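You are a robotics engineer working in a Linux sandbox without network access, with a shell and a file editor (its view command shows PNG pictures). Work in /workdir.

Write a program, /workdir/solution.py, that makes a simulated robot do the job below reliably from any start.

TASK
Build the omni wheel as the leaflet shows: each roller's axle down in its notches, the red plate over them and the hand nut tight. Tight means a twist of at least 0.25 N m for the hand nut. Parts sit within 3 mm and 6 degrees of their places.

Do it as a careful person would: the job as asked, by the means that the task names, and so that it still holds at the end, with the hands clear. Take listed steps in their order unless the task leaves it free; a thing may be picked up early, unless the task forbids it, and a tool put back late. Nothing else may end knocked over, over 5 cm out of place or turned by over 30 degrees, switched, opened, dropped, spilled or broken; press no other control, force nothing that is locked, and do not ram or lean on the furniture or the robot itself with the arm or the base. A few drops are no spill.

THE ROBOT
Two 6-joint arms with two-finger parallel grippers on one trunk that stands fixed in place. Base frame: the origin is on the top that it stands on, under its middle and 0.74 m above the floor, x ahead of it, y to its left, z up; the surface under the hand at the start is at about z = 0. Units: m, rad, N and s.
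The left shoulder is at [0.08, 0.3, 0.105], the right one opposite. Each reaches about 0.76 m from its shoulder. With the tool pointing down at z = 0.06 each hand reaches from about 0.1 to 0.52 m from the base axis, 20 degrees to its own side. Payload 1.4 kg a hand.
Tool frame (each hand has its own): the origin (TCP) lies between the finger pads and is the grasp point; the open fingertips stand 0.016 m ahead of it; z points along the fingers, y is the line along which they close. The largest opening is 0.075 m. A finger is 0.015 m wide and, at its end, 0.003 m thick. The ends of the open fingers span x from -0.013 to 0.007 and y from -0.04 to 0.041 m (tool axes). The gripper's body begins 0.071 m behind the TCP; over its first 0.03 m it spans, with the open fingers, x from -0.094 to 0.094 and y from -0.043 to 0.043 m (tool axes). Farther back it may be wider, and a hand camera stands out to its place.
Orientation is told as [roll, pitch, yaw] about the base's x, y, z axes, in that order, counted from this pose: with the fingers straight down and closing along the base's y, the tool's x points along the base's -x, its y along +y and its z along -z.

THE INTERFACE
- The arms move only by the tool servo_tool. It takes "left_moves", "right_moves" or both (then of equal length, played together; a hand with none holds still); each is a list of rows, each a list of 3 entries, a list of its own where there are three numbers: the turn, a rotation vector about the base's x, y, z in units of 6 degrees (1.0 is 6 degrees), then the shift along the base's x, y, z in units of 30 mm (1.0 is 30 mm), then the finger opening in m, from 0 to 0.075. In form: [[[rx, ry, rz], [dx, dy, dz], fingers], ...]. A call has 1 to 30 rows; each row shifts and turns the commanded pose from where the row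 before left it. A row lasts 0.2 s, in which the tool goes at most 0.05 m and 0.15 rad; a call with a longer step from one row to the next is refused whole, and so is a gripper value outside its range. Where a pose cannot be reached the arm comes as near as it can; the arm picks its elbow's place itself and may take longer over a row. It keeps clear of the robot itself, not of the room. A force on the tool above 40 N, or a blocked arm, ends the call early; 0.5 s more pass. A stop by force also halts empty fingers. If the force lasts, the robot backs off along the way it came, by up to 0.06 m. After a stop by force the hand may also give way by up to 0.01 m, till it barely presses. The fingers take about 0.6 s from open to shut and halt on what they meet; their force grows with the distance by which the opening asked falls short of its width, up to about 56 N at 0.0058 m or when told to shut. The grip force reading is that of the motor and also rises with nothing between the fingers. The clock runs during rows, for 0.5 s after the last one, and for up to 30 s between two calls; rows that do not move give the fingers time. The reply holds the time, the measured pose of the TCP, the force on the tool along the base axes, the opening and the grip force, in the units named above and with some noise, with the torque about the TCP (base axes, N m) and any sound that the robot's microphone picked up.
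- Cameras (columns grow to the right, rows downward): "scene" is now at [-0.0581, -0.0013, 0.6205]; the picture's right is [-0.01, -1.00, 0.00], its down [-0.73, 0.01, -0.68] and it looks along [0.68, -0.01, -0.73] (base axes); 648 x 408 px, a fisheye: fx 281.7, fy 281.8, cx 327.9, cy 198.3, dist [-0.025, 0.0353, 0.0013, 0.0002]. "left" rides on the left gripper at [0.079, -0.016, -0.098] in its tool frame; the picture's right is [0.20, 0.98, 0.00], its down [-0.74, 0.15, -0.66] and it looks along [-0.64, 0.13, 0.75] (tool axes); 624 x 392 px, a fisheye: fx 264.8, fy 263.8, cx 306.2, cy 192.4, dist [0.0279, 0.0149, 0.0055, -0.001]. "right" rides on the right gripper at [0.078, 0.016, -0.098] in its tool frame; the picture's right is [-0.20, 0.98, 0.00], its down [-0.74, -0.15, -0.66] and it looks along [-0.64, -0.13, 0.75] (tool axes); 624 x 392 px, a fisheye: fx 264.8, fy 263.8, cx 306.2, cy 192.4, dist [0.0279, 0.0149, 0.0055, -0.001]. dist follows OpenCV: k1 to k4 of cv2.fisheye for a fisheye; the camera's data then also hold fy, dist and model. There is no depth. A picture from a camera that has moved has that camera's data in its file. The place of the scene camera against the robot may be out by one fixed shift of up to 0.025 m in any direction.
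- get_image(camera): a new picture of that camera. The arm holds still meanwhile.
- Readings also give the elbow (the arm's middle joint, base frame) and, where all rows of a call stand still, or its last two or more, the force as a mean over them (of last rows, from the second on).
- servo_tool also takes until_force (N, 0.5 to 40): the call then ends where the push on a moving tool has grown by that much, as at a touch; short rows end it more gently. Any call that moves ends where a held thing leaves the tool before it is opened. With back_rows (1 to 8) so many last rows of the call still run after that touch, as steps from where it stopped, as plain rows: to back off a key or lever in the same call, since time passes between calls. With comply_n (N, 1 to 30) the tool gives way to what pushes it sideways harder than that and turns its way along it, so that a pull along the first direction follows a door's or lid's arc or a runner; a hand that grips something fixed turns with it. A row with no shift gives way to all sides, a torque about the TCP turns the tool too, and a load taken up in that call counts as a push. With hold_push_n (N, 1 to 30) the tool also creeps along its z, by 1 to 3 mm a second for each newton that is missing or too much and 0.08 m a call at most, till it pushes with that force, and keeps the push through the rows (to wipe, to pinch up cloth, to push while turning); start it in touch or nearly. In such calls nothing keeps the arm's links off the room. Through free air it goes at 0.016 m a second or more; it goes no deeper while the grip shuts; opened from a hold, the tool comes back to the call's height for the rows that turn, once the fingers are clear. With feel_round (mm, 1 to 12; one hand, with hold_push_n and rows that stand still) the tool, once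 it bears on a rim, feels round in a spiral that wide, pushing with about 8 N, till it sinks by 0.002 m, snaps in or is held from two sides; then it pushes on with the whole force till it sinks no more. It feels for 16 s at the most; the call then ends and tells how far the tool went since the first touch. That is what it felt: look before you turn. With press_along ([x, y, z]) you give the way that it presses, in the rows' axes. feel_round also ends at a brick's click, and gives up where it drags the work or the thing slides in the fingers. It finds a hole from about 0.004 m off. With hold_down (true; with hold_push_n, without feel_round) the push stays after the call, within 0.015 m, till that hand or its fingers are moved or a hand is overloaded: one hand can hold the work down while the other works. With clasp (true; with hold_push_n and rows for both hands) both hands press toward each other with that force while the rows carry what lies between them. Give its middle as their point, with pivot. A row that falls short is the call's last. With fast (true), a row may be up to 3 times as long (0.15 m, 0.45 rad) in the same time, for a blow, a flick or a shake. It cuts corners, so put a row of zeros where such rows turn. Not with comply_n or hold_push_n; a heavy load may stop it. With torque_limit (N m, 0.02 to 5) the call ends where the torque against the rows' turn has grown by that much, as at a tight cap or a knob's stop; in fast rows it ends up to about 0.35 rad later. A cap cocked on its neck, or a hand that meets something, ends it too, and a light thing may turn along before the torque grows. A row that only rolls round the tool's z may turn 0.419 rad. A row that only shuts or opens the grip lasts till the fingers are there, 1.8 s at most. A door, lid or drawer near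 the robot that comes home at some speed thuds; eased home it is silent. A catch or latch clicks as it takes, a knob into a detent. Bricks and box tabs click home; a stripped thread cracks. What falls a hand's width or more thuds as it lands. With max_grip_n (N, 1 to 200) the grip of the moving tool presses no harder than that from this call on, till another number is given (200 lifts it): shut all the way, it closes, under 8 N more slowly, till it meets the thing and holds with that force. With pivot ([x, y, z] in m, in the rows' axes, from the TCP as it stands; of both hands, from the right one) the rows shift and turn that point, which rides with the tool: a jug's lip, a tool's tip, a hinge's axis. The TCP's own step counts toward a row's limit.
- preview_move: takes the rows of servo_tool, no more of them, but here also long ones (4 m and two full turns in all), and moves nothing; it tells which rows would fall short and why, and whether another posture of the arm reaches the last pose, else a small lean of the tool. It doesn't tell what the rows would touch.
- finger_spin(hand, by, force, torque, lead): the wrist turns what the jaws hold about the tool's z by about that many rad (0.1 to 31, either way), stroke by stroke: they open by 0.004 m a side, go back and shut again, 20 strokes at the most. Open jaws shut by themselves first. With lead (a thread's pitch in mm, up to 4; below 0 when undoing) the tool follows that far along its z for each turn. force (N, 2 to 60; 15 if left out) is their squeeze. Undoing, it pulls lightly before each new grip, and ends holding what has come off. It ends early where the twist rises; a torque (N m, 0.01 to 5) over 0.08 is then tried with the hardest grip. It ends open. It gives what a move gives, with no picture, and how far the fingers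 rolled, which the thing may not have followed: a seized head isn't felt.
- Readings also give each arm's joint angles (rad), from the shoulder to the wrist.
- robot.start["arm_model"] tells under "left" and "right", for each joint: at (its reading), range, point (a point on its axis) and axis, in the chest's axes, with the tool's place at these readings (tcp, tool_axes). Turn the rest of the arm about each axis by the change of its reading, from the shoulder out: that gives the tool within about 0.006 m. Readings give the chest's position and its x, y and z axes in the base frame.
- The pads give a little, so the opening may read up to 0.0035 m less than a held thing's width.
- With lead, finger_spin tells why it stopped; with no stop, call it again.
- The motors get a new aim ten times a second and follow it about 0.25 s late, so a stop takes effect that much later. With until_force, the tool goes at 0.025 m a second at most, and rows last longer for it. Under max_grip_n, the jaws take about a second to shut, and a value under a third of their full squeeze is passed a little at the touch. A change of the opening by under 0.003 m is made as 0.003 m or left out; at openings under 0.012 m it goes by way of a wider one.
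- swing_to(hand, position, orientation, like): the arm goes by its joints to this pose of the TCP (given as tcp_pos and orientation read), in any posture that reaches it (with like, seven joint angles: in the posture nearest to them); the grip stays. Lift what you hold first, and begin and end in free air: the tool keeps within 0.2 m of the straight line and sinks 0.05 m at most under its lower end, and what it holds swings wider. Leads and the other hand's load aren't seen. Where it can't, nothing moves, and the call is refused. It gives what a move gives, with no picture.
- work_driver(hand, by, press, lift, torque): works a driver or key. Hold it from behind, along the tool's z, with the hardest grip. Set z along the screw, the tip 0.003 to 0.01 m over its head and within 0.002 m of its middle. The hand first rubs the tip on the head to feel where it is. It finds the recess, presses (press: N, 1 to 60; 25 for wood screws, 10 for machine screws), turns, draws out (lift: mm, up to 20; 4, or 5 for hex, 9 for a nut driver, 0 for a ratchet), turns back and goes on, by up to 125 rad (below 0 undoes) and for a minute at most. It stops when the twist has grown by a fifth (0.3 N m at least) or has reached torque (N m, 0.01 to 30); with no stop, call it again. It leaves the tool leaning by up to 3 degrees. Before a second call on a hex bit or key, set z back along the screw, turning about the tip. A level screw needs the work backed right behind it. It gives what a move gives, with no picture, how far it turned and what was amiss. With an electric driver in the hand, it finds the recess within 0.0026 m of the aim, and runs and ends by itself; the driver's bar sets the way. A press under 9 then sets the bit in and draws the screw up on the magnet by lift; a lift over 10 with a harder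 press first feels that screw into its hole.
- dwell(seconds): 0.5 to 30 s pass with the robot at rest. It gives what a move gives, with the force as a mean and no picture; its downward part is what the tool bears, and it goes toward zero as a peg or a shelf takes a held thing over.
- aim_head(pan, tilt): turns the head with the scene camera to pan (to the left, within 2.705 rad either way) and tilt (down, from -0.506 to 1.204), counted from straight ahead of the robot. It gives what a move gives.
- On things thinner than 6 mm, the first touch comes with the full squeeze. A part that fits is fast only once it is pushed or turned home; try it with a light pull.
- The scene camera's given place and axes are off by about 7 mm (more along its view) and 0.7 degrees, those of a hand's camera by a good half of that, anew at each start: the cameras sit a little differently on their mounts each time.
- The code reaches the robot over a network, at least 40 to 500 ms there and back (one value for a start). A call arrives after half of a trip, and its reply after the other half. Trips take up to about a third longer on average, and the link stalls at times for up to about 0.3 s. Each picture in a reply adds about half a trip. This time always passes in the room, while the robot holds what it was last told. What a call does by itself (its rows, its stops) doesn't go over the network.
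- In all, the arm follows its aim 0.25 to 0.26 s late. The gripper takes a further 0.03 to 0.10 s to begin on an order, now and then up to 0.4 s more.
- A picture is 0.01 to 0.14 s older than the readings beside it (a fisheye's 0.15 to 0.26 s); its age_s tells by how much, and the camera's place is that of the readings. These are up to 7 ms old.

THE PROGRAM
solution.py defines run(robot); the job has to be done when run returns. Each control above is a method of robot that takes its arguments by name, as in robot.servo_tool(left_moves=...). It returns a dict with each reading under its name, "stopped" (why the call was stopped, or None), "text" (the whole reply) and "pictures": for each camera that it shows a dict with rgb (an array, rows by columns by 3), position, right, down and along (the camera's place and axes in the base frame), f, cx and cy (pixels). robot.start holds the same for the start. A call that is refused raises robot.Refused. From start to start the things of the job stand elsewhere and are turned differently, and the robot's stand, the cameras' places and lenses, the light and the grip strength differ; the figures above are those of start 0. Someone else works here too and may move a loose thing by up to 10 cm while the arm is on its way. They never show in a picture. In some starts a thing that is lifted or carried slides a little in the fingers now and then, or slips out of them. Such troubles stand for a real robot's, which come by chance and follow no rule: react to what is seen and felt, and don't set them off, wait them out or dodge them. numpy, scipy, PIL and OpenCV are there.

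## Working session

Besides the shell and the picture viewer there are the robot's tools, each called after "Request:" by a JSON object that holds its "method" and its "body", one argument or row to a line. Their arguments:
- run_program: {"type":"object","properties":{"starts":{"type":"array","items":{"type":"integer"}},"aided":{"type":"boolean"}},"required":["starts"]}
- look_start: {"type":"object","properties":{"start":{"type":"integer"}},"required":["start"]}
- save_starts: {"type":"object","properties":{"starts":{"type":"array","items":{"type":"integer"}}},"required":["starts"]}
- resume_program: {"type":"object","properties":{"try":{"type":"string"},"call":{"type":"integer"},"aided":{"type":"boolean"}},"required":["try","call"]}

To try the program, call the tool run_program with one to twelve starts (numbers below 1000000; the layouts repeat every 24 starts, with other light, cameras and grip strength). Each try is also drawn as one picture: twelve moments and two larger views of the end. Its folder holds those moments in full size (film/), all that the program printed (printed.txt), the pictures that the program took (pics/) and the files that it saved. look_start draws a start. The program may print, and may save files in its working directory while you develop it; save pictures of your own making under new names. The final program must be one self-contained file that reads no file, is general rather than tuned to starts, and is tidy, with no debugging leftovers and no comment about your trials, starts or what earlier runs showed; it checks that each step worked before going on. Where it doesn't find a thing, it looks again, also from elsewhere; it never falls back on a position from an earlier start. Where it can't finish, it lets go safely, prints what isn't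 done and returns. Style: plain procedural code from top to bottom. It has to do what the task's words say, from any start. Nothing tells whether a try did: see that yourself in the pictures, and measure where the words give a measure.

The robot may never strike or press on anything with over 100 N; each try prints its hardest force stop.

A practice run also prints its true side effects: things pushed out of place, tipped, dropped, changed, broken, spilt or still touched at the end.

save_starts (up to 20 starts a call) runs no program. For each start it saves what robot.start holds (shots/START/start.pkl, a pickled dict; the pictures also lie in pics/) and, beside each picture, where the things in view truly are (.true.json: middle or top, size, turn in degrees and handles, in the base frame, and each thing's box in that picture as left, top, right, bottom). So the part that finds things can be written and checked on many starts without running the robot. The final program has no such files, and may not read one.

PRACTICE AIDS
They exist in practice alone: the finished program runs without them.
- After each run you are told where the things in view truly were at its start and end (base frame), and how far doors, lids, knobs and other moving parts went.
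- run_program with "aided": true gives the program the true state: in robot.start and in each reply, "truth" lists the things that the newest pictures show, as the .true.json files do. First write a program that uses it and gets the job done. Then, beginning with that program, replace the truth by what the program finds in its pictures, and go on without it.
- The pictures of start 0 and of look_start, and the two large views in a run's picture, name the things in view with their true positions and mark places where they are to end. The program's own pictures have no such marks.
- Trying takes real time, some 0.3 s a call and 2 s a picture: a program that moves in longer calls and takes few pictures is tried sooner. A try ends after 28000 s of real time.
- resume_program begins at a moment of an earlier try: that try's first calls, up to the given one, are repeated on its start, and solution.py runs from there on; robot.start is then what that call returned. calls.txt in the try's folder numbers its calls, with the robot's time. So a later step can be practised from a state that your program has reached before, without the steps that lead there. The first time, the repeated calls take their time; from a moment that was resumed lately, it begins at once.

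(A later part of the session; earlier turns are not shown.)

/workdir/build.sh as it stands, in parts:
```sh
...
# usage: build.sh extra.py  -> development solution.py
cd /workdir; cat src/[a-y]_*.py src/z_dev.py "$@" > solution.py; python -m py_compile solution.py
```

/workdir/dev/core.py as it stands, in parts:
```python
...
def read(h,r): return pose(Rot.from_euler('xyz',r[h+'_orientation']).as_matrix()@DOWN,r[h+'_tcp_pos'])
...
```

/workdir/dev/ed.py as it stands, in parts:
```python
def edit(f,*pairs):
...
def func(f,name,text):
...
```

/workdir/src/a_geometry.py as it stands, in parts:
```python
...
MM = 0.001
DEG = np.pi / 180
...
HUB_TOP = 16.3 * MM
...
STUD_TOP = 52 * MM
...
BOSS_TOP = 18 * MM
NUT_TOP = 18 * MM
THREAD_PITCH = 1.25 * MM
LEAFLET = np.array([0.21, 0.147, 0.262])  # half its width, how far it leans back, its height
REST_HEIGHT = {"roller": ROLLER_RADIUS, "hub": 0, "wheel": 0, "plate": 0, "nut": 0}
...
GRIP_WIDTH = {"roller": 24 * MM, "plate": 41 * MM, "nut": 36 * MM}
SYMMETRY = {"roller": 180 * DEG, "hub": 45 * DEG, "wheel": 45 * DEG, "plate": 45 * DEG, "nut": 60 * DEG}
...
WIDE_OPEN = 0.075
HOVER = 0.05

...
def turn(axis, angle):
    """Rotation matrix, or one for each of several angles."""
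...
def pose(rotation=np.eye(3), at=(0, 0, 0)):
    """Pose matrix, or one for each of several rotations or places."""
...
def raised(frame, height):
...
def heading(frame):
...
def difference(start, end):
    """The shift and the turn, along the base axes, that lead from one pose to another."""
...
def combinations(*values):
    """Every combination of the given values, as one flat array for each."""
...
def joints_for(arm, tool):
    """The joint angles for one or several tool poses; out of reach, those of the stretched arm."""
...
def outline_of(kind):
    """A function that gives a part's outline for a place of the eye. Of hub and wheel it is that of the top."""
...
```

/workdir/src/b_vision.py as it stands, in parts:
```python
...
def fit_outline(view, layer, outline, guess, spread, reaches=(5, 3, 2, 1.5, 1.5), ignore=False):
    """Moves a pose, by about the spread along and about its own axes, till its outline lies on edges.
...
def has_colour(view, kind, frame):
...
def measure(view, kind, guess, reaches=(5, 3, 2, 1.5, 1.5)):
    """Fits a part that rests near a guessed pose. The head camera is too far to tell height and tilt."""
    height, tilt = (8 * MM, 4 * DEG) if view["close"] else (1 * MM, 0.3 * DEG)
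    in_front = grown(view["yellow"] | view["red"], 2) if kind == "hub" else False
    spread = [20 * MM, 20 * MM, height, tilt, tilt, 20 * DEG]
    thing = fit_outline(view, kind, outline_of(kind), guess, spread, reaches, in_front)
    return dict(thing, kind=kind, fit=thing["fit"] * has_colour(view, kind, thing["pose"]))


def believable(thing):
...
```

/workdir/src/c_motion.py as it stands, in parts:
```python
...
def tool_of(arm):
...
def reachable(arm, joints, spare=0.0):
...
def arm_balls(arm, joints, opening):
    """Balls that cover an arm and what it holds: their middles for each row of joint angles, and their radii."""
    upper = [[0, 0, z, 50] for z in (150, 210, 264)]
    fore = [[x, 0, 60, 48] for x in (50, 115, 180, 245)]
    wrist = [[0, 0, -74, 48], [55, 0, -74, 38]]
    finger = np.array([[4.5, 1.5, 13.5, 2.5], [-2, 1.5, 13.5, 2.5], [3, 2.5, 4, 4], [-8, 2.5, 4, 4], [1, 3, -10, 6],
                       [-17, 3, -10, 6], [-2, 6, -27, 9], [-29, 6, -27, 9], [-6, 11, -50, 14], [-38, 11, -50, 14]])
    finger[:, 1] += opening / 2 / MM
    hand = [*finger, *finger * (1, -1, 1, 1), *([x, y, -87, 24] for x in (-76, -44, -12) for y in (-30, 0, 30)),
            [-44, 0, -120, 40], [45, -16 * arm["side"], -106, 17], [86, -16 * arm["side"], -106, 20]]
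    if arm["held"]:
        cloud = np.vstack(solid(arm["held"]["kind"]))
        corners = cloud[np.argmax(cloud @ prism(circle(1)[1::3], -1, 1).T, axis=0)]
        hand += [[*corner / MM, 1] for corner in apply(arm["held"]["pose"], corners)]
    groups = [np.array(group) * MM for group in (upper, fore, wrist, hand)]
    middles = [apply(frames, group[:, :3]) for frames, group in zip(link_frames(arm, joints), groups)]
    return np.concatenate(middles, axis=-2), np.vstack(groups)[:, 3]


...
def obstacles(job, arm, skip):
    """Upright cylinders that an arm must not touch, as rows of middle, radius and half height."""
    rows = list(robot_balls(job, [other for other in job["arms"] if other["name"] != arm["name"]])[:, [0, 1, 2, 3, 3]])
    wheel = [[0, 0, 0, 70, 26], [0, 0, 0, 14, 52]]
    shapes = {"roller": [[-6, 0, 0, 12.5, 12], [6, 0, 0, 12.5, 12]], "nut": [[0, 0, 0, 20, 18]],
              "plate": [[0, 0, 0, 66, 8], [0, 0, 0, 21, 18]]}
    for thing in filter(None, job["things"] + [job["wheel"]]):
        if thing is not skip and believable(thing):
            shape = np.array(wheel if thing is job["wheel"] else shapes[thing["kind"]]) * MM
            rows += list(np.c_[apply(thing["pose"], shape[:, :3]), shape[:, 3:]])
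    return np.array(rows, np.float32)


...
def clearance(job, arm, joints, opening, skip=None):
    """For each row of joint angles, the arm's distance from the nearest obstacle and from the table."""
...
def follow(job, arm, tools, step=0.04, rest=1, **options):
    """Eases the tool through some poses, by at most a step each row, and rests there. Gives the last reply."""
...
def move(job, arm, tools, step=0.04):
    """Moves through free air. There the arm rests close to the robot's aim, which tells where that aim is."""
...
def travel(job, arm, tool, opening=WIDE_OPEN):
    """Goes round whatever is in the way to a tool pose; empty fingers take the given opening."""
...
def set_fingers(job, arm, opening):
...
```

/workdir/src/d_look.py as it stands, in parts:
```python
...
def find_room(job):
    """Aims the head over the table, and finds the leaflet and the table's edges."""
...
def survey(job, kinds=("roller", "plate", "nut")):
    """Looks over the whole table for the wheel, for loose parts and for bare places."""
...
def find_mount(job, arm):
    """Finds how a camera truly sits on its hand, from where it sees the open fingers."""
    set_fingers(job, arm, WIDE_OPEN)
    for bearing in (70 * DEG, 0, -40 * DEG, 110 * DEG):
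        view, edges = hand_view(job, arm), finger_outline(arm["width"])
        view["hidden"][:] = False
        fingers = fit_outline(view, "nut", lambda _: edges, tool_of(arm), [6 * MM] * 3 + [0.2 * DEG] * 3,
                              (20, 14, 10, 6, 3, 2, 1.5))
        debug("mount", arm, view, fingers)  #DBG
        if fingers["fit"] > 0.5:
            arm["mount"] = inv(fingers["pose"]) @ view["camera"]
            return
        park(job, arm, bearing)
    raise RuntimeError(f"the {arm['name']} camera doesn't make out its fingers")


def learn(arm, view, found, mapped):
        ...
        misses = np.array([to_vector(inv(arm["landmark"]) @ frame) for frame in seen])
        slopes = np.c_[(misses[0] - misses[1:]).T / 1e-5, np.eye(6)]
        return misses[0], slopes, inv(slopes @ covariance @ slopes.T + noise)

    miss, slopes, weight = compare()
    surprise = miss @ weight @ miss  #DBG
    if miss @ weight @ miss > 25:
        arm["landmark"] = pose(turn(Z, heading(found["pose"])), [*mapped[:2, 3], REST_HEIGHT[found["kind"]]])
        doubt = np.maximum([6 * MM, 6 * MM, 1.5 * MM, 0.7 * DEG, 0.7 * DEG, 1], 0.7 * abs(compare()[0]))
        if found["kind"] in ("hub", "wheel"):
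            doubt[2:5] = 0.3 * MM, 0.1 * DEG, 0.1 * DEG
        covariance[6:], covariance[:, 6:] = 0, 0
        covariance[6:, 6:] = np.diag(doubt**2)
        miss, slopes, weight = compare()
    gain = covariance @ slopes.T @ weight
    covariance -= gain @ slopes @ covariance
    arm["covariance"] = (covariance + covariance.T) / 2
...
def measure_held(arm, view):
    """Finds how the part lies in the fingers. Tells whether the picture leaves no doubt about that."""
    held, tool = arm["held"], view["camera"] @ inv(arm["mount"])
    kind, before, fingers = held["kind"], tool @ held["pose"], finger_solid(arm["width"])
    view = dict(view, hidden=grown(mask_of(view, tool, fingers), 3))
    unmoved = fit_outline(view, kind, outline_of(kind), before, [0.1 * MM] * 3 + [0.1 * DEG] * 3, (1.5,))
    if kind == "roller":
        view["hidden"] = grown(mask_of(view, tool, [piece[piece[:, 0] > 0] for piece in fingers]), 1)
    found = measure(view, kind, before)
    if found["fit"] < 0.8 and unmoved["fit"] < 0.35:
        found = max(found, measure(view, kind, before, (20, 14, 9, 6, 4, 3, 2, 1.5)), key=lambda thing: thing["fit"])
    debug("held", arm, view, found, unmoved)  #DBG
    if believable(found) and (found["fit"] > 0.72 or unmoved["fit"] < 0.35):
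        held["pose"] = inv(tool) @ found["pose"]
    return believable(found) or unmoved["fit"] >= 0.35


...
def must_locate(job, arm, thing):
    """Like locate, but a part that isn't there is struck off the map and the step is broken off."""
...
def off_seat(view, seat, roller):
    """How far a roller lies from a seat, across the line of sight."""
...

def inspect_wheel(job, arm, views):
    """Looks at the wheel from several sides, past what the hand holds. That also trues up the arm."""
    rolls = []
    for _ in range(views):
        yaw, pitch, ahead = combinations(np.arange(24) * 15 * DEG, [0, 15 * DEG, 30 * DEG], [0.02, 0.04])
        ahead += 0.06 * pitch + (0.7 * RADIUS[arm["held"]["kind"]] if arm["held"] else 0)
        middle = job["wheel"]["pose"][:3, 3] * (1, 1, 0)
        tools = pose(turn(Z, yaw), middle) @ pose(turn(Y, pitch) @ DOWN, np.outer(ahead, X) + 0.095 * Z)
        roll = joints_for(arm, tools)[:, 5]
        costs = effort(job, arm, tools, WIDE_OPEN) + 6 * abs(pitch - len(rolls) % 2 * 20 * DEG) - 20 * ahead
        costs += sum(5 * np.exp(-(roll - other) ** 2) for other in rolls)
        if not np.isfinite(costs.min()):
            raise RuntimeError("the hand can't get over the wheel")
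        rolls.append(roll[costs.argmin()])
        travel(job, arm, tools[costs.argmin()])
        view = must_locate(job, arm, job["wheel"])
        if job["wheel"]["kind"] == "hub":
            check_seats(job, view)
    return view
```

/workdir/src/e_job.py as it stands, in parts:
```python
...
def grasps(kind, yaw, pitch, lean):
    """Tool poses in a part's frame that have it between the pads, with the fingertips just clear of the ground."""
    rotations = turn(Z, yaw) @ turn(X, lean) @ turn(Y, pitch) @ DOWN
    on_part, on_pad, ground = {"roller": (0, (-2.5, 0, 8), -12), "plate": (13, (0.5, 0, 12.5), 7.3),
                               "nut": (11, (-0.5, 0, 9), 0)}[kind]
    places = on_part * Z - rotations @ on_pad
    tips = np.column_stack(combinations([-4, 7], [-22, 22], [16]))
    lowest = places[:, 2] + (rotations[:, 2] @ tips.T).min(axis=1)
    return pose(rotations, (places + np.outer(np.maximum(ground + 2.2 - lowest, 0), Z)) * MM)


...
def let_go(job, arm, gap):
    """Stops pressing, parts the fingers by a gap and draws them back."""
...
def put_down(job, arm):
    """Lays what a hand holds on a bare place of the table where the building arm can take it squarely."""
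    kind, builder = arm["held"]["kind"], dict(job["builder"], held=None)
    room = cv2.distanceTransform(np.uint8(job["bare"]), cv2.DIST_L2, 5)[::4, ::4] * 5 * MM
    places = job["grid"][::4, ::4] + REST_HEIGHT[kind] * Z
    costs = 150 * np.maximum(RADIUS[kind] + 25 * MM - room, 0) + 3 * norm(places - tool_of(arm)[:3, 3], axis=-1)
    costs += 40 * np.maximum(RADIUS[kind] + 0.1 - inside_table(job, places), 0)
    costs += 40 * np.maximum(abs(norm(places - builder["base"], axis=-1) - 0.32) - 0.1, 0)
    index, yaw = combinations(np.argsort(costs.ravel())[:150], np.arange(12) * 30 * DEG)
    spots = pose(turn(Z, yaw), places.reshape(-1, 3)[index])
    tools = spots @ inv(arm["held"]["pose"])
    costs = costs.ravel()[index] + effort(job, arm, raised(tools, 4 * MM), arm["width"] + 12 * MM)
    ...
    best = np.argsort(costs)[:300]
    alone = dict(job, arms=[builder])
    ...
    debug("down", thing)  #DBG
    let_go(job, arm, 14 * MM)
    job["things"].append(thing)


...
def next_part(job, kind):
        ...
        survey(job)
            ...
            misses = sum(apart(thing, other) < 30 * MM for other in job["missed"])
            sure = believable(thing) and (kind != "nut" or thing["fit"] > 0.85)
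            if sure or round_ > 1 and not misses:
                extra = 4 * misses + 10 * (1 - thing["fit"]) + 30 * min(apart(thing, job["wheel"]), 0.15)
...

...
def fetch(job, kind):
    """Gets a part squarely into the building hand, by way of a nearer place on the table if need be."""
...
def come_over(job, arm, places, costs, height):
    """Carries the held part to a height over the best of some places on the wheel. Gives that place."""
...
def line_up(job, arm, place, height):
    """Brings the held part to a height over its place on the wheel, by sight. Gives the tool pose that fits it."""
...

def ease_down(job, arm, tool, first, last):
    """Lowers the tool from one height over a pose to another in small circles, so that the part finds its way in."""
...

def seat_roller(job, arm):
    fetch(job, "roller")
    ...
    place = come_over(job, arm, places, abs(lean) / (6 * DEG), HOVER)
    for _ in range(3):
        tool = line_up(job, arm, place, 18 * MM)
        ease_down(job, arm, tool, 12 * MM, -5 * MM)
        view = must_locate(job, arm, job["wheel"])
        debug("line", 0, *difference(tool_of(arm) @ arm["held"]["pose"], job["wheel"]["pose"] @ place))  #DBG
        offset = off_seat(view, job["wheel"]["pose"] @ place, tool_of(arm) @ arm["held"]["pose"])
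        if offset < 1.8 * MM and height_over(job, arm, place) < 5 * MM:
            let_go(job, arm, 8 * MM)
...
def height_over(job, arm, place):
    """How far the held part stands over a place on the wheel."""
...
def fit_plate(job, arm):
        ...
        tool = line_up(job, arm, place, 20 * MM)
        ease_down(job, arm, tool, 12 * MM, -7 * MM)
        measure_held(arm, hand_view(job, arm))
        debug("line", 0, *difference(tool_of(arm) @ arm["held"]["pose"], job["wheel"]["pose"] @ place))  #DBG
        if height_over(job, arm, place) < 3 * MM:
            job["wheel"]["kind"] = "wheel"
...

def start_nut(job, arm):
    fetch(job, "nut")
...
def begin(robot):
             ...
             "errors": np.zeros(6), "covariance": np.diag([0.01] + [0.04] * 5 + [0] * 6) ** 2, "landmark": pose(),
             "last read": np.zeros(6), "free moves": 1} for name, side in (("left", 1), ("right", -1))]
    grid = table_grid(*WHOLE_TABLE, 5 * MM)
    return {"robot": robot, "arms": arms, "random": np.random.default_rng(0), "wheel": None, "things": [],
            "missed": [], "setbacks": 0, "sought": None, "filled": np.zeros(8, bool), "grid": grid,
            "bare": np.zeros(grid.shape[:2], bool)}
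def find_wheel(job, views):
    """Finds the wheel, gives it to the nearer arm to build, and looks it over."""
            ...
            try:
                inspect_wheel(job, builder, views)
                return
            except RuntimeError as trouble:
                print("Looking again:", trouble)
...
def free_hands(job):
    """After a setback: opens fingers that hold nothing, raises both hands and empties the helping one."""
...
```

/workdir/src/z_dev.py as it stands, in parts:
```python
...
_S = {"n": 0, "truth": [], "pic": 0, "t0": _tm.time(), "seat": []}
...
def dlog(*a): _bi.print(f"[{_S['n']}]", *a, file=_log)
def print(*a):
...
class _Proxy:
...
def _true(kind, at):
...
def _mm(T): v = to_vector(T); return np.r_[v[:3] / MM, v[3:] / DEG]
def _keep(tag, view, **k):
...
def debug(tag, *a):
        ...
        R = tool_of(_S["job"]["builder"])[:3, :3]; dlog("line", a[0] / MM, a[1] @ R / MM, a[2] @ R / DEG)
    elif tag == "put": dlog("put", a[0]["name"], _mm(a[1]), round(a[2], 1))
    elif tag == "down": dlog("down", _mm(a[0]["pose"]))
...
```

View /workdir/dev/m.png

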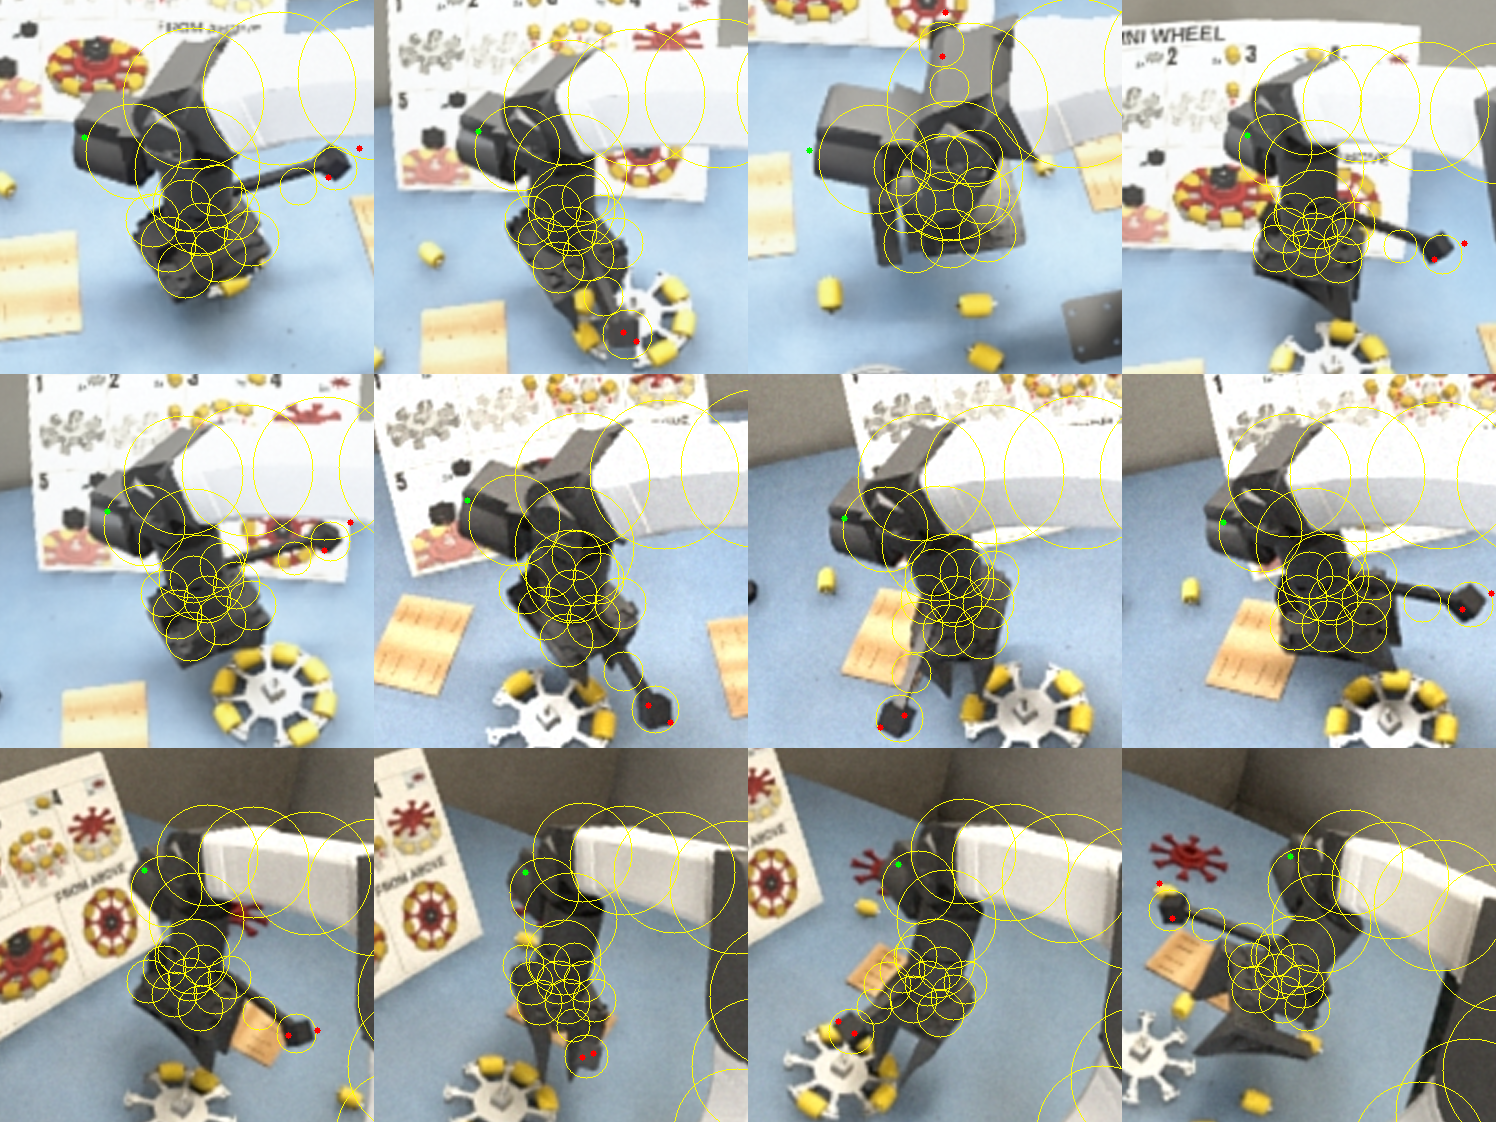

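```bash
cd /workdir/dev && cat > e1.py <<'EOF'
from ed import *
edit('a_geometry.py','THREAD_PITCH = 1.25 * MM\n','NUT_SEAT = HUB_TOP + BOSS_TOP\nTWIST_NEEDED = 0.25\nTWIST_AIMED = 0.36\n','HOVER = 0.05','NUT_OPENING = 0.054\nHOVER = 0.05')
edit('c_motion.py','[55, 0, -74, 38]','[60, 0, -66, 46]')
edit('b_vision.py','''    return dict(thing, kind=kind, fit=thing["fit"] * has_colour''','''    if kind == "nut" and not view["close"]:  # from afar, many a dark corner looks like the nut
        thing["fit"] *= 0.3 + 0.45 * thing["seen"]
    return dict(thing, kind=kind, fit=thing["fit"] * has_colour''')
edit('d_look.py','''        held["pose"] = inv(tool) @ found["pose"]
''','''        nearer = (kind != "plate") * 0.009 * (view["camera"] - found["pose"])[:3, 3]  # their outlines look a bit small
        held["pose"] = inv(tool) @ pose(at=nearer) @ found["pose"]
''','np.maximum([6 * MM, 6 * MM, 1.5','np.maximum([10 * MM, 10 * MM, 1.5',
'''def inspect_wheel(''','''def nut_on_stud(job, view):
    """The pose of the nut, or None if it isn't on the stud."""
    yaw, height = combinations(np.arange(4) * 15 * DEG, NUT_SEAT + np.array([2, 8]) * MM)
    spread = [0.07 * MM, 0.07 * MM, 6 * MM, 0.2 * DEG, 0.2 * DEG, 20 * DEG]
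    nut = max((fit_outline(view, "nut", outline_of("nut"), guess, spread, (8, 5, 3, 2, 1.5))
               for guess in job["wheel"]["pose"] @ pose(turn(Z, yaw), np.outer(height, Z))), key=lambda fit: fit["fit"])
    debug("nut", job, view, nut)  #DBG
    return nut["pose"] if nut["fit"] > 0.4 and has_colour(view, "nut", nut["pose"]) else None


def inspect_wheel(''')
edit('c_motion.py','''    wheel = [[0, 0, 0, 70, 26], [0, 0, 0, 14, 52]]
''','','''[0, 0, 0, 21, 18]]}''','''[0, 0, 0, 21, 18]], "hub": [[0, 0, 0, 70, 26], [0, 0, 0, 14, 52]],
              "wheel": [[0, 0, 0, 70, 26], [0, 0, 0, 21, 61]]}''','wheel if thing is job["wheel"] else shapes[','shapes[')
edit('z_dev.py','''    elif tag == "put":''','''    elif tag == "nut":
        job, view, f = a; t = _true("nut", 0); h = _true("hub", 0); dlog("nut", round(f["fit"], 2), _mm(inv(job["wheel"]["pose"]) @ f["pose"]), *[(x["centre"], x["yaw"], x["tilt"]) for x in (t, h) if x]); _keep(tag, view, things=[dict(f, kind="nut")])
    elif tag == "put":''')
func('e_job.py','ease_down','')
edit('e_job.py','(11, (-0.5, 0, 9), 0)','(11, (-2.5, 0, 9), 0)','''            sure = believable(thing) and (kind != "nut" or thing["fit"] > 0.85)
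            if sure or round_ > 1''','''            if believable(thing) or round_ > 1''',
'''    for _ in range(3):
        tool = line_up(job, arm, place, 18 * MM)
        ease_down(job, arm, tool, 12 * MM, -5 * MM)
        view = must_locate(job, arm, job["wheel"])
''','''    for along in np.array([0, 1.3, -1.3, 0]) * MM:
        tool = line_up(job, arm, place @ pose(at=along * X), 18 * MM)
        follow(job, arm, [raised(tool, 16 * MM), raised(tool, -5 * MM)], 3 * MM)
        must_locate(job, arm, job["wheel"])
''','''        offset = off_seat(view, job["wheel"]["pose"] @ place, tool_of(arm) @ arm["held"]["pose"])
        if offset < 1.8 * MM and height_over(job, arm, place) < 5 * MM:''','''        _, aside, height = off_place(job, arm, place)
        if abs(aside) < 1.5 * MM and height < 6 * MM:''',
'ease_down(job, arm, tool, 12 * MM, -7 * MM)','follow(job, arm, [raised(tool, 18 * MM), raised(tool, -7 * MM)], 3 * MM)',
'if height_over(job, arm, place) < 3 * MM','if off_place(job, arm, place)[2] < 3 * MM',
'''            let_go(job, arm, 14 * MM)
            inspect_wheel(job, arm, 1)
''','''            let_go(job, arm, 14 * MM)
''',
'def seat_roller(','''def off_place(job, arm, place):
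    """Where the held part stands in the frame of a place on the wheel."""
    return (inv(job["wheel"]["pose"] @ place) @ tool_of(arm) @ arm["held"]["pose"])[:3, 3]


def seat_roller(''')
func('e_job.py','height_over','')
func('e_job.py','start_nut','''
def round_stud(centre, first, last, count=16):
    """Tool poses that hold the nut at a centre, from one heading to another."""
    return pose(at=centre + 2 * MM * Z) @ grasps("nut", *combinations(np.linspace(first, last, count), [0], [0]))


def turning_range(job, arm):
    """The first and last heading of the longest clockwise stroke that the wrist and the room allow."""
    joints = joints_for(arm, round_stud(job["wheel"]["pose"][:3, 3] + NUT_SEAT * Z, 0, -715 * DEG, 144))
    free = reachable(arm, joints, 0.12) & (clearance(job, arm, joints, NUT_OPENING, job["wheel"])[0] > 15 * MM)
    steps = max(np.split(np.arange(144), np.flatnonzero(~free)), key=len)[1:]
    if len(steps) < 16:
        raise RuntimeError("the hand has no room to turn the nut")
    return steps[[0, -1]] * -5 * DEG


def start_nut(job, arm):
    """Sets the nut on the stud and gives it a first stroke under a light push, so that the thread takes."""
    fetch(job, "nut")
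    first, last = turning_range(job, arm)
    nut = round_stud(np.zeros(3), first - 10 * DEG, last)[0] @ arm["held"]["pose"]
    place = pose(turn(Z, [heading(nut) - heading(job["wheel"]["pose"])]), STUD_TOP * Z)
    place = come_over(job, arm, place, 0, 25 * MM)
    for offset in np.array([[0, 0, 0], [1, 0, 0], [-0.5, 1, 0], [-0.5, -1, 0]]) * MM:
        tool = line_up(job, arm, place @ pose(at=offset), 7 * MM)
        follow(job, arm, [raised(tool, 5 * MM), raised(tool, -14 * MM)], 3 * MM)
        must_locate(job, arm, job["wheel"])
        debug("line", 0, *difference(tool_of(arm) @ arm["held"]["pose"], job["wheel"]["pose"] @ place))  #DBG
        if off_place(job, arm, place)[2] < -5 * MM:
            wheel, spins = job["wheel"]["pose"], pose(turn(Z, np.linspace(0, last - first + 20 * DEG, 16)))
            follow(job, arm, wheel @ spins @ inv(wheel) @ raised(tool_of(arm), -5 * MM))
            let_go(job, arm, NUT_OPENING - arm["width"])
            return
        move(job, arm, [raised(tool, 7 * MM)], 5 * MM)
    raise RuntimeError("the nut doesn't go onto the stud")


def tighten(job, arm, centre, angle, last, idle):
    """Bears down so that the wheel holds on the table, and turns the nut step by step. Gives the twist reached."""
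    depth, push, twists = 0, 0, [0]
    for _ in range(40):
        wanted = min(21 + 2 * np.sum(np.array(twists) > 0.15), 31)
        depth = np.clip(depth + min(wanted - push, 12) * 1.1 * MM, 0, 0.11)
        step = (push > 16) * np.clip((TWIST_AIMED + 0.03 - twists[-1]) / 1.3, 2 * DEG, 15 * DEG)
        angle -= step
        reply = follow(job, arm, round_stud(centre - depth * Z, angle, angle, 1), 5 * MM, rest=3)
        push = reply[arm["name"] + "_ft_force"][2]
        twists += [reply[arm["name"] + "_torque"][2] - idle] if step else []
        if twists[-1] > TWIST_AIMED or angle < last or reply["stopped"]:
            break
    follow(job, arm, round_stud(centre, angle, angle, 1), 8 * MM)
    debug("twists", np.array(twists) * 100, idle, depth / MM)  #DBG
    return max(twists)


def screw_nut(job, arm):
    """Runs the nut down stroke by stroke, each centred by sight, and tightens it. Gives the twist reached."""
    first, last = turning_range(job, arm)
    home, angle, gaps, idle, twist = job["wheel"]["pose"][:3, 3], last, [], [], 0
    travel(job, arm, round_stud(home + (NUT_SEAT + 35 * MM) * Z, last, last)[0], NUT_OPENING)
    for _ in range(80):
        nut = nut_on_stud(job, must_locate(job, arm, job["wheel"]))
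        if nut is None:
            raise RuntimeError("the nut is not on the stud")
        gaps.append(nut[2, 3] - job["wheel"]["pose"][2, 3] - NUT_SEAT)
        stalled = len(gaps) > 4 and gaps[-5] - gaps[-1] < 0.2 * MM * (first - last)
        if twist > TWIST_NEEDED + 0.03:
            if gaps[-1] > 2 * MM:
                raise RuntimeError("the nut jams before it is down on the plate")
            return twist
        centre, start = nut[:3, 3], first - (first - heading(nut)) % SYMMETRY["nut"]
        angle = last + (heading(tool_of(arm)) + np.pi - last + 1) % (2 * np.pi) - 1
        move(job, arm, round_stud(centre, angle, start), 15 * MM)
        set_fingers(job, arm, 0)
        if abs(arm["width"] - GRIP_WIDTH["nut"]) > 5 * MM:
            raise RuntimeError("the fingers missed the nut")
        if idle and (gaps[-1] < 0.4 * MM or stalled):
            twist = tighten(job, arm, centre, start, last, np.median(idle))
        else:
            centres = np.linspace(centre, [*home[:2], centre[2] - 3 * MM], 16)
            idle.append(follow(job, arm, round_stud(centres, start, last), rest=2)[arm["name"] + "_torque"][2])
        set_fingers(job, arm, NUT_OPENING)
    raise RuntimeError("the nut doesn't get tight")
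''')
edit('e_job.py','home, angle, gaps, idle, twist = job["wheel"]["pose"][:3, 3], last, [], [], 0','home, gaps, idle, twist = job["wheel"]["pose"][:3, 3], [], [], 0')
s=open('/workdir/src/e_job.py').read()
s+='''def build(job):
    """Takes up the job from wherever it stands. Gives the twist of the nut."""
    free_hands(job)
    view = find_wheel(job, 2 if job["setbacks"] else 4)
    arm = job["builder"]
    if job["wheel"]["kind"] == "hub":
        while not job["filled"].all():
            debug("mark", job, "roller", job["filled"].sum())  #DBG
            seat_roller(job, arm)
            if job["filled"].all():
                inspect_wheel(job, arm, 2)
        debug("mark", job, "plate")  #DBG
        fit_plate(job, arm)
        view = inspect_wheel(job, arm, 1)
    if nut_on_stud(job, view) is None:
        debug("mark", job, "nut")  #DBG
        start_nut(job, arm)
    debug("mark", job, "screw")  #DBG
    return screw_nut(job, arm)


def left_to_do(job):
    if job["wheel"] and job["wheel"]["kind"] == "wheel":
        return "the hand nut is not tight"
    return f"{8 - job['filled'].sum()} rollers are not seated, the plate is not on and the hand nut is not tight"


def run(robot):
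    robot = _Proxy(robot)  #DBG
    job, twist = begin(robot), None
    _S["job"] = job  #DBG
    while twist is None and job["setbacks"] < 12:
        try:
            if job["leaflet"] is None:
                find_room(job)
                survey(job)
            for arm in job["arms"]:
                if not arm["mount found"]:
                    find_mount(job, arm)
            twist = build(job)
        except (RuntimeError, robot.Refused) as trouble:
            print("Setback:", trouble)
            job["setbacks"] += 1
            job["missed"] += filter(None, [job.pop("sought", None)])
    try:
        job["builder"] = None
        free_hands(job)
    except (RuntimeError, robot.Refused) as trouble:
        print("The hands are not clear:", trouble)
    print(f"The wheel is built; the nut took {twist:.2f} N m." if twist else f"Not done: {left_to_do(job)}.")


'''
open('/workdir/src/e_job.py','w').write(s)
edit('e_job.py','''                inspect_wheel(job, builder, views)
                return
''','''                return inspect_wheel(job, builder, views)
''','"free moves": 1}','"free moves": 1, "mount found": False}','"sought": None, ','"leaflet": None, ')
edit('d_look.py','''            arm["mount"] = inv(fingers["pose"]) @ view["camera"]''','''            arm["mount"], arm["mount found"] = inv(fingers["pose"]) @ view["camera"], True''')
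EOF
python e1.py; cd ..; ./build.sh
```

```text
(no output)
```

Request:
{"method": "run_program", "body": {
  "starts": [0,2,7,12,20,22],
  "aided": true
}}

```text
start 0: the program crashed; ended at 1237 s after 625 calls; force stops 0; side effects: none; picture: runs/019_start0/film.png
truly, at the start (base frame, m): omni wheel hub middle [0.162, -0.098, 0.026], turned 165.0 degrees; rubber roller middle [0.183, 0.206, 0.012], turned -128.0 degrees; rubber roller middle [0.078, 0.095, 0.012], turned -33.0 degrees; rubber roller middle [0.367, 0.214, 0.012], turned -145.0 degrees; rubber roller middle [0.152, 0.048, 0.012], turned 82.0 degrees; rubber roller middle [0.164, -0.229, 0.012], turned 134.0 degrees; rubber roller middle [0.28, -0.181, 0.012], turned 175.0 degrees; rubber roller middle [0.313, -0.348, 0.014], turned 168.0 degrees; rubber roller middle [0.318, -0.07, 0.012], turned 114.0 degrees; clamp plate middle [0.224, -0.514, 0.009], turned -101.0 degrees; hand nut middle [0.349, 0.025, 0.009], turned -76.0 degrees; roller rack middle [0.391, -0.314, 0.004], turned -92.0 degrees; roller rack middle [0.254, 0.115, 0.004], turned -90.0 degrees; leaflet middle [0.552, -0.008, 0.133], turned -87.0 degrees
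truly, at the end (base frame, m): omni wheel hub middle [0.163, -0.096, 0.026], turned 164.0 degrees; rubber roller middle [0.214, -0.068, 0.014], turned -61.0 degrees; rubber roller middle [0.191, -0.146, 0.014], turned -151.0 degrees; rubber roller middle [0.148, -0.151, 0.014], turned 164.0 degrees; rubber roller middle [0.219, -0.112, 0.014], turned 74.0 degrees; rubber roller middle [0.135, -0.046, 0.014], turned 30.0 degrees; rubber roller middle [0.107, -0.08, 0.014], turned -105.0 degrees; rubber roller middle [0.113, -0.124, 0.014], turned 119.0 degrees; rubber roller middle [0.179, -0.04, 0.014], turned 164.0 degrees; clamp plate middle [0.163, -0.096, 0.026], turned -105.0 degrees; hand nut middle [0.349, 0.025, 0.009], turned -76.0 degrees; roller rack middle [0.254, 0.115, 0.004], turned -90.0 degrees; roller rack middle [0.39, -0.315, 0.004], turned -92.0 degrees; leaflet middle [0.552, -0.008, 0.133], turned -87.0 degrees
[46] Setback: the right hand can't get at the roller
[56] Looking again: the right arm fell short by 3 mm
[70] Looking again: the right arm fell short by 4 mm
[82] Looking again: the right arm fell short by 3 mm
[94] Looking again: the right arm fell short by 4 mm
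[130] Setback: the right hand can't get at the roller
[142] Setback: the right hand can't get at the roller
[152] Looking again: the right arm fell short by 4 mm
[166] Looking again: the right arm fell short by 3 mm
[178] Looking again: the right arm fell short by 3 mm
[190] Looking again: the right arm fell short by 3 mm
[202] Looking again: the right arm fell short by 3 mm
[339] Setback: the roller doesn't go down into its notches
[371] Setback: the roller could not be lined up with its place
[387] Setback: the right hand can't get at the roller
[398] Setback: the right hand can't get at the roller
[475] Setback: the right hand can't get at the roller
[585] Setback: no loose roller is to be found within reach
Traceback (most recent call last):
  File "solution.py", line 1391, in run
    twist = build(job)
  File "solution.py", line 1366, in build
    if nut_on_stud(job, view) is None:
       ~~~~~~~~~~~^^^^^^^^^^^
  File "solution.py", line 971, in nut_on_stud
    debug("nut", job, view, nut)  #DBG
    ~~~~~^^^^^^^^^^^^^^^^^^^^^^^
  File "solution.py", line 1457, in debug
    job, view, f = a; t = _true("nut", 0); h = _true("hub", 0); dlog("nut", round(f["fit"], 2), _mm(inv(job["wheel"]["pose"]) @ f["pose"]), *[(x["centre"], x["yaw"], x["tilt"]) for x in (t, h) if x]); _keep(tag, view, things=[dict(f, kind="nut")])
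                          ~~~~~^^^^^^^^^^
  File "solution.py", line 1427, in _true
    return min(c, key=lambda t: norm(t["centre"] - at)) if c else None
           ~~~^^^^^^^^^^^^^^^^^^^^^^^^^^^^^^^^^^^^^^^^^
  File "solution.py", line 1427, in <lambda>
    return min(c, key=lambda t: norm(t["centre"] - at)) if c else None
                                     ~~~~~~~~~~~~^~~~
TypeError: unsupported operand type(s) for -: 'list' and 'int'

start 2: the program ran to its end; ended at 306 s after 156 calls; force stops 0; side effects: none; picture: runs/019_start2/film.png
truly, at the start (base frame, m): omni wheel hub middle [0.251, -0.227, 0.026], turned -13.0 degrees; rubber roller middle [0.148, -0.136, 0.017], turned 82.0 degrees; rubber roller middle [0.319, -0.111, 0.012], turned -15.0 degrees; rubber roller middle [0.345, -0.014, 0.012], turned -46.0 degrees; rubber roller middle [0.396, -0.195, 0.012], turned -32.0 degrees; rubber roller middle [0.313, -0.393, 0.012], turned 103.0 degrees; rubber roller middle [0.381, -0.07, 0.012], turned 133.0 degrees; rubber roller middle [0.491, -0.179, 0.012], turned -153.0 degrees; rubber roller middle [0.41, -0.13, 0.012], turned -52.0 degrees; clamp plate middle [0.609, -0.238, 0.009], turned 42.0 degrees; hand nut middle [0.274, 0.087, 0.009], turned 158.0 degrees; roller rack middle [0.473, -0.326, 0.004], turned -45.0 degrees; leaflet middle [0.514, 0.103, 0.133], turned -42.0 degrees; roller rack middle [0.135, -0.089, 0.004], turned -16.0 degrees
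truly, at the end (base frame, m): omni wheel hub middle [0.172, -0.274, 0.026], turned -13.0 degrees; rubber roller middle [0.148, -0.136, 0.017], turned 82.0 degrees; rubber roller middle [0.319, -0.111, 0.012], turned -15.0 degrees; rubber roller middle [0.345, -0.014, 0.012], turned -46.0 degrees; rubber roller middle [0.396, -0.195, 0.012], turned -32.0 degrees; rubber roller middle [0.221, -0.243, 0.014], turned 121.0 degrees; rubber roller middle [0.381, -0.07, 0.012], turned 133.0 degrees; rubber roller middle [0.491, -0.179, 0.012], turned -153.0 degrees; rubber roller middle [0.41, -0.13, 0.012], turned -52.0 degrees; clamp plate middle [0.609, -0.238, 0.009], turned 42.0 degrees; hand nut middle [0.274, 0.087, 0.009], turned 158.0 degrees; roller rack middle [0.135, -0.089, 0.004], turned -16.0 degrees; roller rack middle [0.473, -0.326, 0.004], turned -45.0 degrees; leaflet middle [0.514, 0.103, 0.133], turned -42.0 degrees
[45] Setback: the right hand can't get at the roller
[55] Setback: the right hand can't get at the roller
[65] Setback: the right hand can't get at the roller
[75] Setback: the right hand can't get at the roller
[85] Setback: the right hand can't get at the roller
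[95] Setback: the right hand can't get at the roller
[105] Setback: the right hand can't get at the roller
[115] Setback: the right hand can't get at the roller
[125] Setback: the right hand can't get at the roller
[135] Setback: the right hand can't get at the roller
[145] Setback: the right hand can't get at the roller
[155] Setback: the right hand can't get at the roller
[156] Not done: 7 rollers are not seated, the plate is not on and the hand nut is not tight.

start 7: the program ran to its end; ended at 677 s after 390 calls; force stops 0; side effects: none; picture: runs/019_start7/film.png
truly, at the start (base frame, m): omni wheel hub middle [0.312, -0.253, 0.026], turned 136.0 degrees; rubber roller middle [0.112, -0.081, 0.017], turned -133.0 degrees; rubber roller middle [0.197, -0.031, 0.012], turned -19.0 degrees; rubber roller middle [0.256, -0.392, 0.012], turned -57.0 degrees; rubber roller middle [0.282, -0.125, 0.012], turned 61.0 degrees; rubber roller middle [0.553, -0.437, 0.012], turned -159.0 degrees; rubber roller middle [0.184, -0.488, 0.012], turned -19.0 degrees; rubber roller middle [0.49, -0.309, 0.012], turned 32.0 degrees; rubber roller middle [0.601, -0.536, 0.012], turned 13.0 degrees; clamp plate middle [0.453, -0.58, 0.009], turned 125.0 degrees; hand nut middle [0.15, -0.256, 0.009], turned 84.0 degrees; leaflet middle [0.363, -0.004, 0.133], turned -45.0 degrees; roller rack middle [0.402, -0.397, 0.004], turned -45.0 degrees; roller rack middle [0.098, -0.093, 0.004], turned -45.0 degrees
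truly, at the end (base frame, m): omni wheel hub middle [0.311, -0.254, 0.026], turned 136.0 degrees; rubber roller middle [0.269, -0.213, 0.014], turned -134.0 degrees; rubber roller middle [0.253, -0.254, 0.014], turned -89.0 degrees; rubber roller middle [0.353, -0.294, 0.014], turned -134.0 degrees; rubber roller middle [0.312, -0.312, 0.014], turned 1.0 degrees; rubber roller middle [0.369, -0.253, 0.014], turned 90.0 degrees; rubber roller middle [0.309, -0.196, 0.017], turned 1.0 degrees; rubber roller middle [0.27, -0.295, 0.014], turned -44.0 degrees; rubber roller middle [0.351, -0.211, 0.014], turned -44.0 degrees; clamp plate middle [0.453, -0.58, 0.009], turned 125.0 degrees; hand nut middle [0.15, -0.256, 0.009], turned 84.0 degrees
[9] Setback: a pose is out of the left arm's reach
[10] Setback: a pose is out of the left arm's reach
[11] Setback: a pose is out of the left arm's reach
[12] Setback: a pose is out of the left arm's reach
[13] Setback: a pose is out of the left arm's reach
[14] Setback: a pose is out of the left arm's reach
[15] Setback: a pose is out of the left arm's reach
[16] Setback: a pose is out of the left arm's reach
[17] Setback: a pose is out of the left arm's reach
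[225] Setback: the roller doesn't go down into its notches
[347] Setback: the roller is not where it was last seen
[390] Setback: no loose roller is to be found within reach
[390] Not done: 1 rollers are not seated, the plate is not on and the hand nut is not tight.

start 12: the program crashed; ended at 522 s after 263 calls; force stops 0; side effects: none; picture: runs/019_start12/film.png
truly, at the start (base frame, m): omni wheel hub middle [0.27, -0.339, 0.026], turned 52.0 degrees; rubber roller middle [0.211, 0.021, 0.012], turned 95.0 degrees; rubber roller middle [0.149, -0.24, 0.012], turned -97.0 degrees; rubber roller middle [0.447, -0.224, 0.012], turned -172.0 degrees; rubber roller middle [0.36, -0.185, 0.012], turned -141.0 degrees; rubber roller middle [0.305, -0.215, 0.012], turned 46.0 degrees; rubber roller middle [0.594, -0.282, 0.012], turned 8.0 degrees; rubber roller middle [0.493, -0.506, 0.012], turned -174.0 degrees; rubber roller middle [0.48, -0.405, 0.017], turned 178.0 degrees; clamp plate middle [0.61, -0.584, 0.009], turned 32.0 degrees; hand nut middle [0.092, 0.048, 0.009], turned -106.0 degrees; leaflet middle [0.496, 0.004, 0.133], turned -56.0 degrees; roller rack middle [0.473, -0.397, 0.004], turned -45.0 degrees; roller rack middle [0.169, -0.093, 0.004], turned -45.0 degrees
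truly, at the end (base frame, m): omni wheel hub middle [0.269, -0.338, 0.026], turned 50.0 degrees; rubber roller middle [0.314, -0.376, 0.014], turned 50.0 degrees; rubber roller middle [0.225, -0.301, 0.014], turned -130.0 degrees; rubber roller middle [0.307, -0.294, 0.014], turned 140.0 degrees; rubber roller middle [0.274, -0.396, 0.014], turned -175.0 degrees; rubber roller middle [0.264, -0.281, 0.014], turned 5.0 degrees; rubber roller middle [0.211, -0.343, 0.014], turned -85.0 degrees; rubber roller middle [0.327, -0.333, 0.014], turned 95.0 degrees; rubber roller middle [0.232, -0.382, 0.014], turned 140.0 degrees; clamp plate middle [0.269, -0.338, 0.026], turned 50.0 degrees; hand nut middle [0.092, 0.048, 0.009], turned -106.0 degrees; roller rack middle [0.473, -0.397, 0.004], turned -45.0 degrees; roller rack middle [0.169, -0.093, 0.004], turned -45.0 degrees; leaflet middle [0.496, 0.004, 0.133], turned -56.0 degrees
Traceback (most recent call last):
  File "solution.py", line 1391, in run
    twist = build(job)
  File "solution.py", line 1366, in build
    if nut_on_stud(job, view) is None:
       ~~~~~~~~~~~^^^^^^^^^^^
  File "solution.py", line 971, in nut_on_stud
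    debug("nut", job, view, nut)  #DBG
    ~~~~~^^^^^^^^^^^^^^^^^^^^^^^
  File "solution.py", line 1457, in debug
    job, view, f = a; t = _true("nut", 0); h = _true("hub", 0); dlog("nut", round(f["fit"], 2), _mm(inv(job["wheel"]["pose"]) @ f["pose"]), *[(x["centre"], x["yaw"], x["tilt"]) for x in (t, h) if x]); _keep(tag, view, things=[dict(f, kind="nut")])
                          ~~~~~^^^^^^^^^^
  File "solution.py", line 1427, in _true
    return min(c, key=lambda t: norm(t["centre"] - at)) if c else None
           ~~~^^^^^^^^^^^^^^^^^^^^^^^^^^^^^^^^^^^^^^^^^
  File "solution.py", line 1427, in <lambda>
    return min(c, key=lambda t: norm(t["centre"] - at)) if c else None
                                     ~~~~~~~~~~~~^~~~
TypeError: unsupported operand type(s) for -: 'list' and 'int'

start 20: the program crashed; ended at 538 s after 325 calls; force stops 0; side effects: none; picture: runs/019_start20/film.png
truly, at the start (base frame, m): omni wheel hub middle [0.432, -0.24, 0.026], turned 136.0 degrees; rubber roller middle [0.296, -0.092, 0.012], turned 165.0 degrees; rubber roller middle [0.275, -0.328, 0.012], turned 60.0 degrees; rubber roller middle [0.1, -0.113, 0.017], turned 68.0 degrees; rubber roller middle [0.1, 0.104, 0.012], turned -127.0 degrees; rubber roller middle [0.396, -0.406, 0.012], turned -58.0 degrees; rubber roller middle [0.311, -0.19, 0.012], turned -85.0 degrees; rubber roller middle [0.25, -0.253, 0.012], turned -25.0 degrees; rubber roller middle [0.572, -0.267, 0.012], turned -30.0 degrees; clamp plate middle [0.591, -0.605, 0.009], turned -160.0 degrees; hand nut middle [0.185, 0.01, 0.009], turned 15.0 degrees; roller rack middle [0.507, -0.369, 0.004], turned -46.0 degrees; leaflet middle [0.535, -0.064, 0.133],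 turned -48.0 degrees; roller rack middle [0.12, -0.127, 0.004], turned -14.0 degrees
truly, at the end (base frame, m): omni wheel hub middle [0.433, -0.238, 0.026], turned 137.0 degrees; rubber roller middle [0.475, -0.278, 0.014], turned -134.0 degrees; rubber roller middle [0.374, -0.24, 0.014], turned 92.0 degrees; rubber roller middle [0.49, -0.236, 0.014], turned -88.0 degrees; rubber roller middle [0.472, -0.197, 0.014], turned 137.0 degrees; rubber roller middle [0.393, -0.281, 0.014], turned -43.0 degrees; rubber roller middle [0.39, -0.199, 0.014], turned -134.0 degrees; rubber roller middle [0.435, -0.297, 0.014], turned 2.0 degrees; rubber roller middle [0.431, -0.181, 0.014], turned 1.0 degrees; clamp plate middle [0.433, -0.238, 0.026], turned -133.0 degrees; hand nut middle [0.185, 0.01, 0.009], turned 15.0 degrees; roller rack middle [0.507, -0.369, 0.004], turned -46.0 degrees; leaflet middle [0.535, -0.064, 0.133], turned -48.0 degrees; roller rack middle [0.121, -0.127, 0.004], turned -14.0 degrees
Traceback (most recent call last):
  File "solution.py", line 1391, in run
    twist = build(job)
  File "solution.py", line 1366, in build
    if nut_on_stud(job, view) is None:
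       ~~~~~~~~~~~^^^^^^^^^^^
  File "solution.py", line 971, in nut_on_stud
    debug("nut", job, view, nut)  #DBG
    ~~~~~^^^^^^^^^^^^^^^^^^^^^^^
  File "solution.py", line 1457, in debug
    job, view, f = a; t = _true("nut", 0); h = _true("hub", 0); dlog("nut", round(f["fit"], 2), _mm(inv(job["wheel"]["pose"]) @ f["pose"]), *[(x["centre"], x["yaw"], x["tilt"]) for x in (t, h) if x]); _keep(tag, view, things=[dict(f, kind="nut")])
                          ~~~~~^^^^^^^^^^
  File "solution.py", line 1427, in _true
    return min(c, key=lambda t: norm(t["centre"] - at)) if c else None
           ~~~^^^^^^^^^^^^^^^^^^^^^^^^^^^^^^^^^^^^^^^^^
  File "solution.py", line 1427, in <lambda>
    return min(c, key=lambda t: norm(t["centre"] - at)) if c else None
                                     ~~~~~~~~~~~~^~~~
TypeError: unsupported operand type(s) for -: 'list' and 'int'

start 22: the program crashed; ended at 619 s after 318 calls; force stops 0; side effects: omni roller is still touched; picture: runs/019_start22/film.png
truly, at the start (base frame, m): omni wheel hub middle [0.259, -0.13, 0.026], turned -93.0 degrees; rubber roller middle [0.121, -0.117, 0.012], turned -74.0 degrees; rubber roller middle [0.317, 0.267, 0.012], turned -154.0 degrees; rubber roller middle [0.378, 0.089, 0.012], turned 62.0 degrees; rubber roller middle [0.123, 0.131, 0.012], turned -177.0 degrees; rubber roller middle [0.37, -0.222, 0.012], turned -46.0 degrees; rubber roller middle [0.32, -0.434, 0.012], turned -121.0 degrees; rubber roller middle [0.374, -0.35, 0.012], turned 170.0 degrees; rubber roller middle [0.151, -0.236, 0.012], turned -121.0 degrees; clamp plate middle [0.106, -0.46, 0.009], turned -3.0 degrees; hand nut middle [0.358, 0.044, 0.009], turned -154.0 degrees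; roller rack middle [0.254, -0.315, 0.004], turned -90.0 degrees; leaflet middle [0.515, -0.067, 0.133], turned -88.0 degrees; roller rack middle [0.237, 0.088, 0.004], turned -75.0 degrees
truly, at the end (base frame, m): omni wheel hub middle [0.259, -0.131, 0.026], turned -93.0 degrees; rubber roller middle [0.201, -0.127, 0.014], turned -93.0 degrees; rubber roller middle [0.281, -0.192, 0.091], turned 109.0 degrees; rubber roller middle [0.317, -0.134, 0.014], turned 87.0 degrees; rubber roller middle [0.216, -0.17, 0.014], turned -48.0 degrees; rubber roller middle [0.22, -0.087, 0.014], turned -139.0 degrees; rubber roller middle [0.256, -0.188, 0.014], turned -3.0 degrees; rubber roller middle [0.297, -0.174, 0.014], turned -138.0 degrees; rubber roller middle [0.151, -0.236, 0.012], turned -121.0 degrees; clamp plate middle [0.106, -0.46, 0.009], turned -3.0 degrees; hand nut middle [0.358, 0.044, 0.009], turned -154.0 degrees; roller rack middle [0.254, -0.315, 0.004], turned -90.0 degrees; leaflet middle [0.515, -0.067, 0.133], turned -88.0 degrees; roller rack middle [0.237, 0.088, 0.004], turned -75.0 degrees
[138] Setback: the roller could not be lined up with its place
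[247] Setback: there is no place to put the roller down
[255] Setback: there is no place to put the roller down
[262] Setback: there is no place to put the roller down
[269] Setback: there is no place to put the roller down
[276] Setback: there is no place to put the roller down
[283] Setback: there is no place to put the roller down
[290] Setback: there is no place to put the roller down
[297] Setback: there is no place to put the roller down
[304] Setback: there is no place to put the roller down
[311] Setback: there is no place to put the roller down
[318] Setback: there is no place to put the roller down
Traceback (most recent call last):
  File "solution.py", line 1398, in run
    free_hands(job)
    ~~~~~~~~~~^^^^^
  File "solution.py", line 1349, in free_hands
    put_down(job, arm)
    ~~~~~~~~^^^^^^^^^^
  File "solution.py", line 1064, in put_down
    kind, builder = arm["held"]["kind"], dict(job["builder"], held=None)
                                         ~~~~^^^^^^^^^^^^^^^^^^^^^^^^^^^
TypeError: 'NoneType' object is not iterable
```

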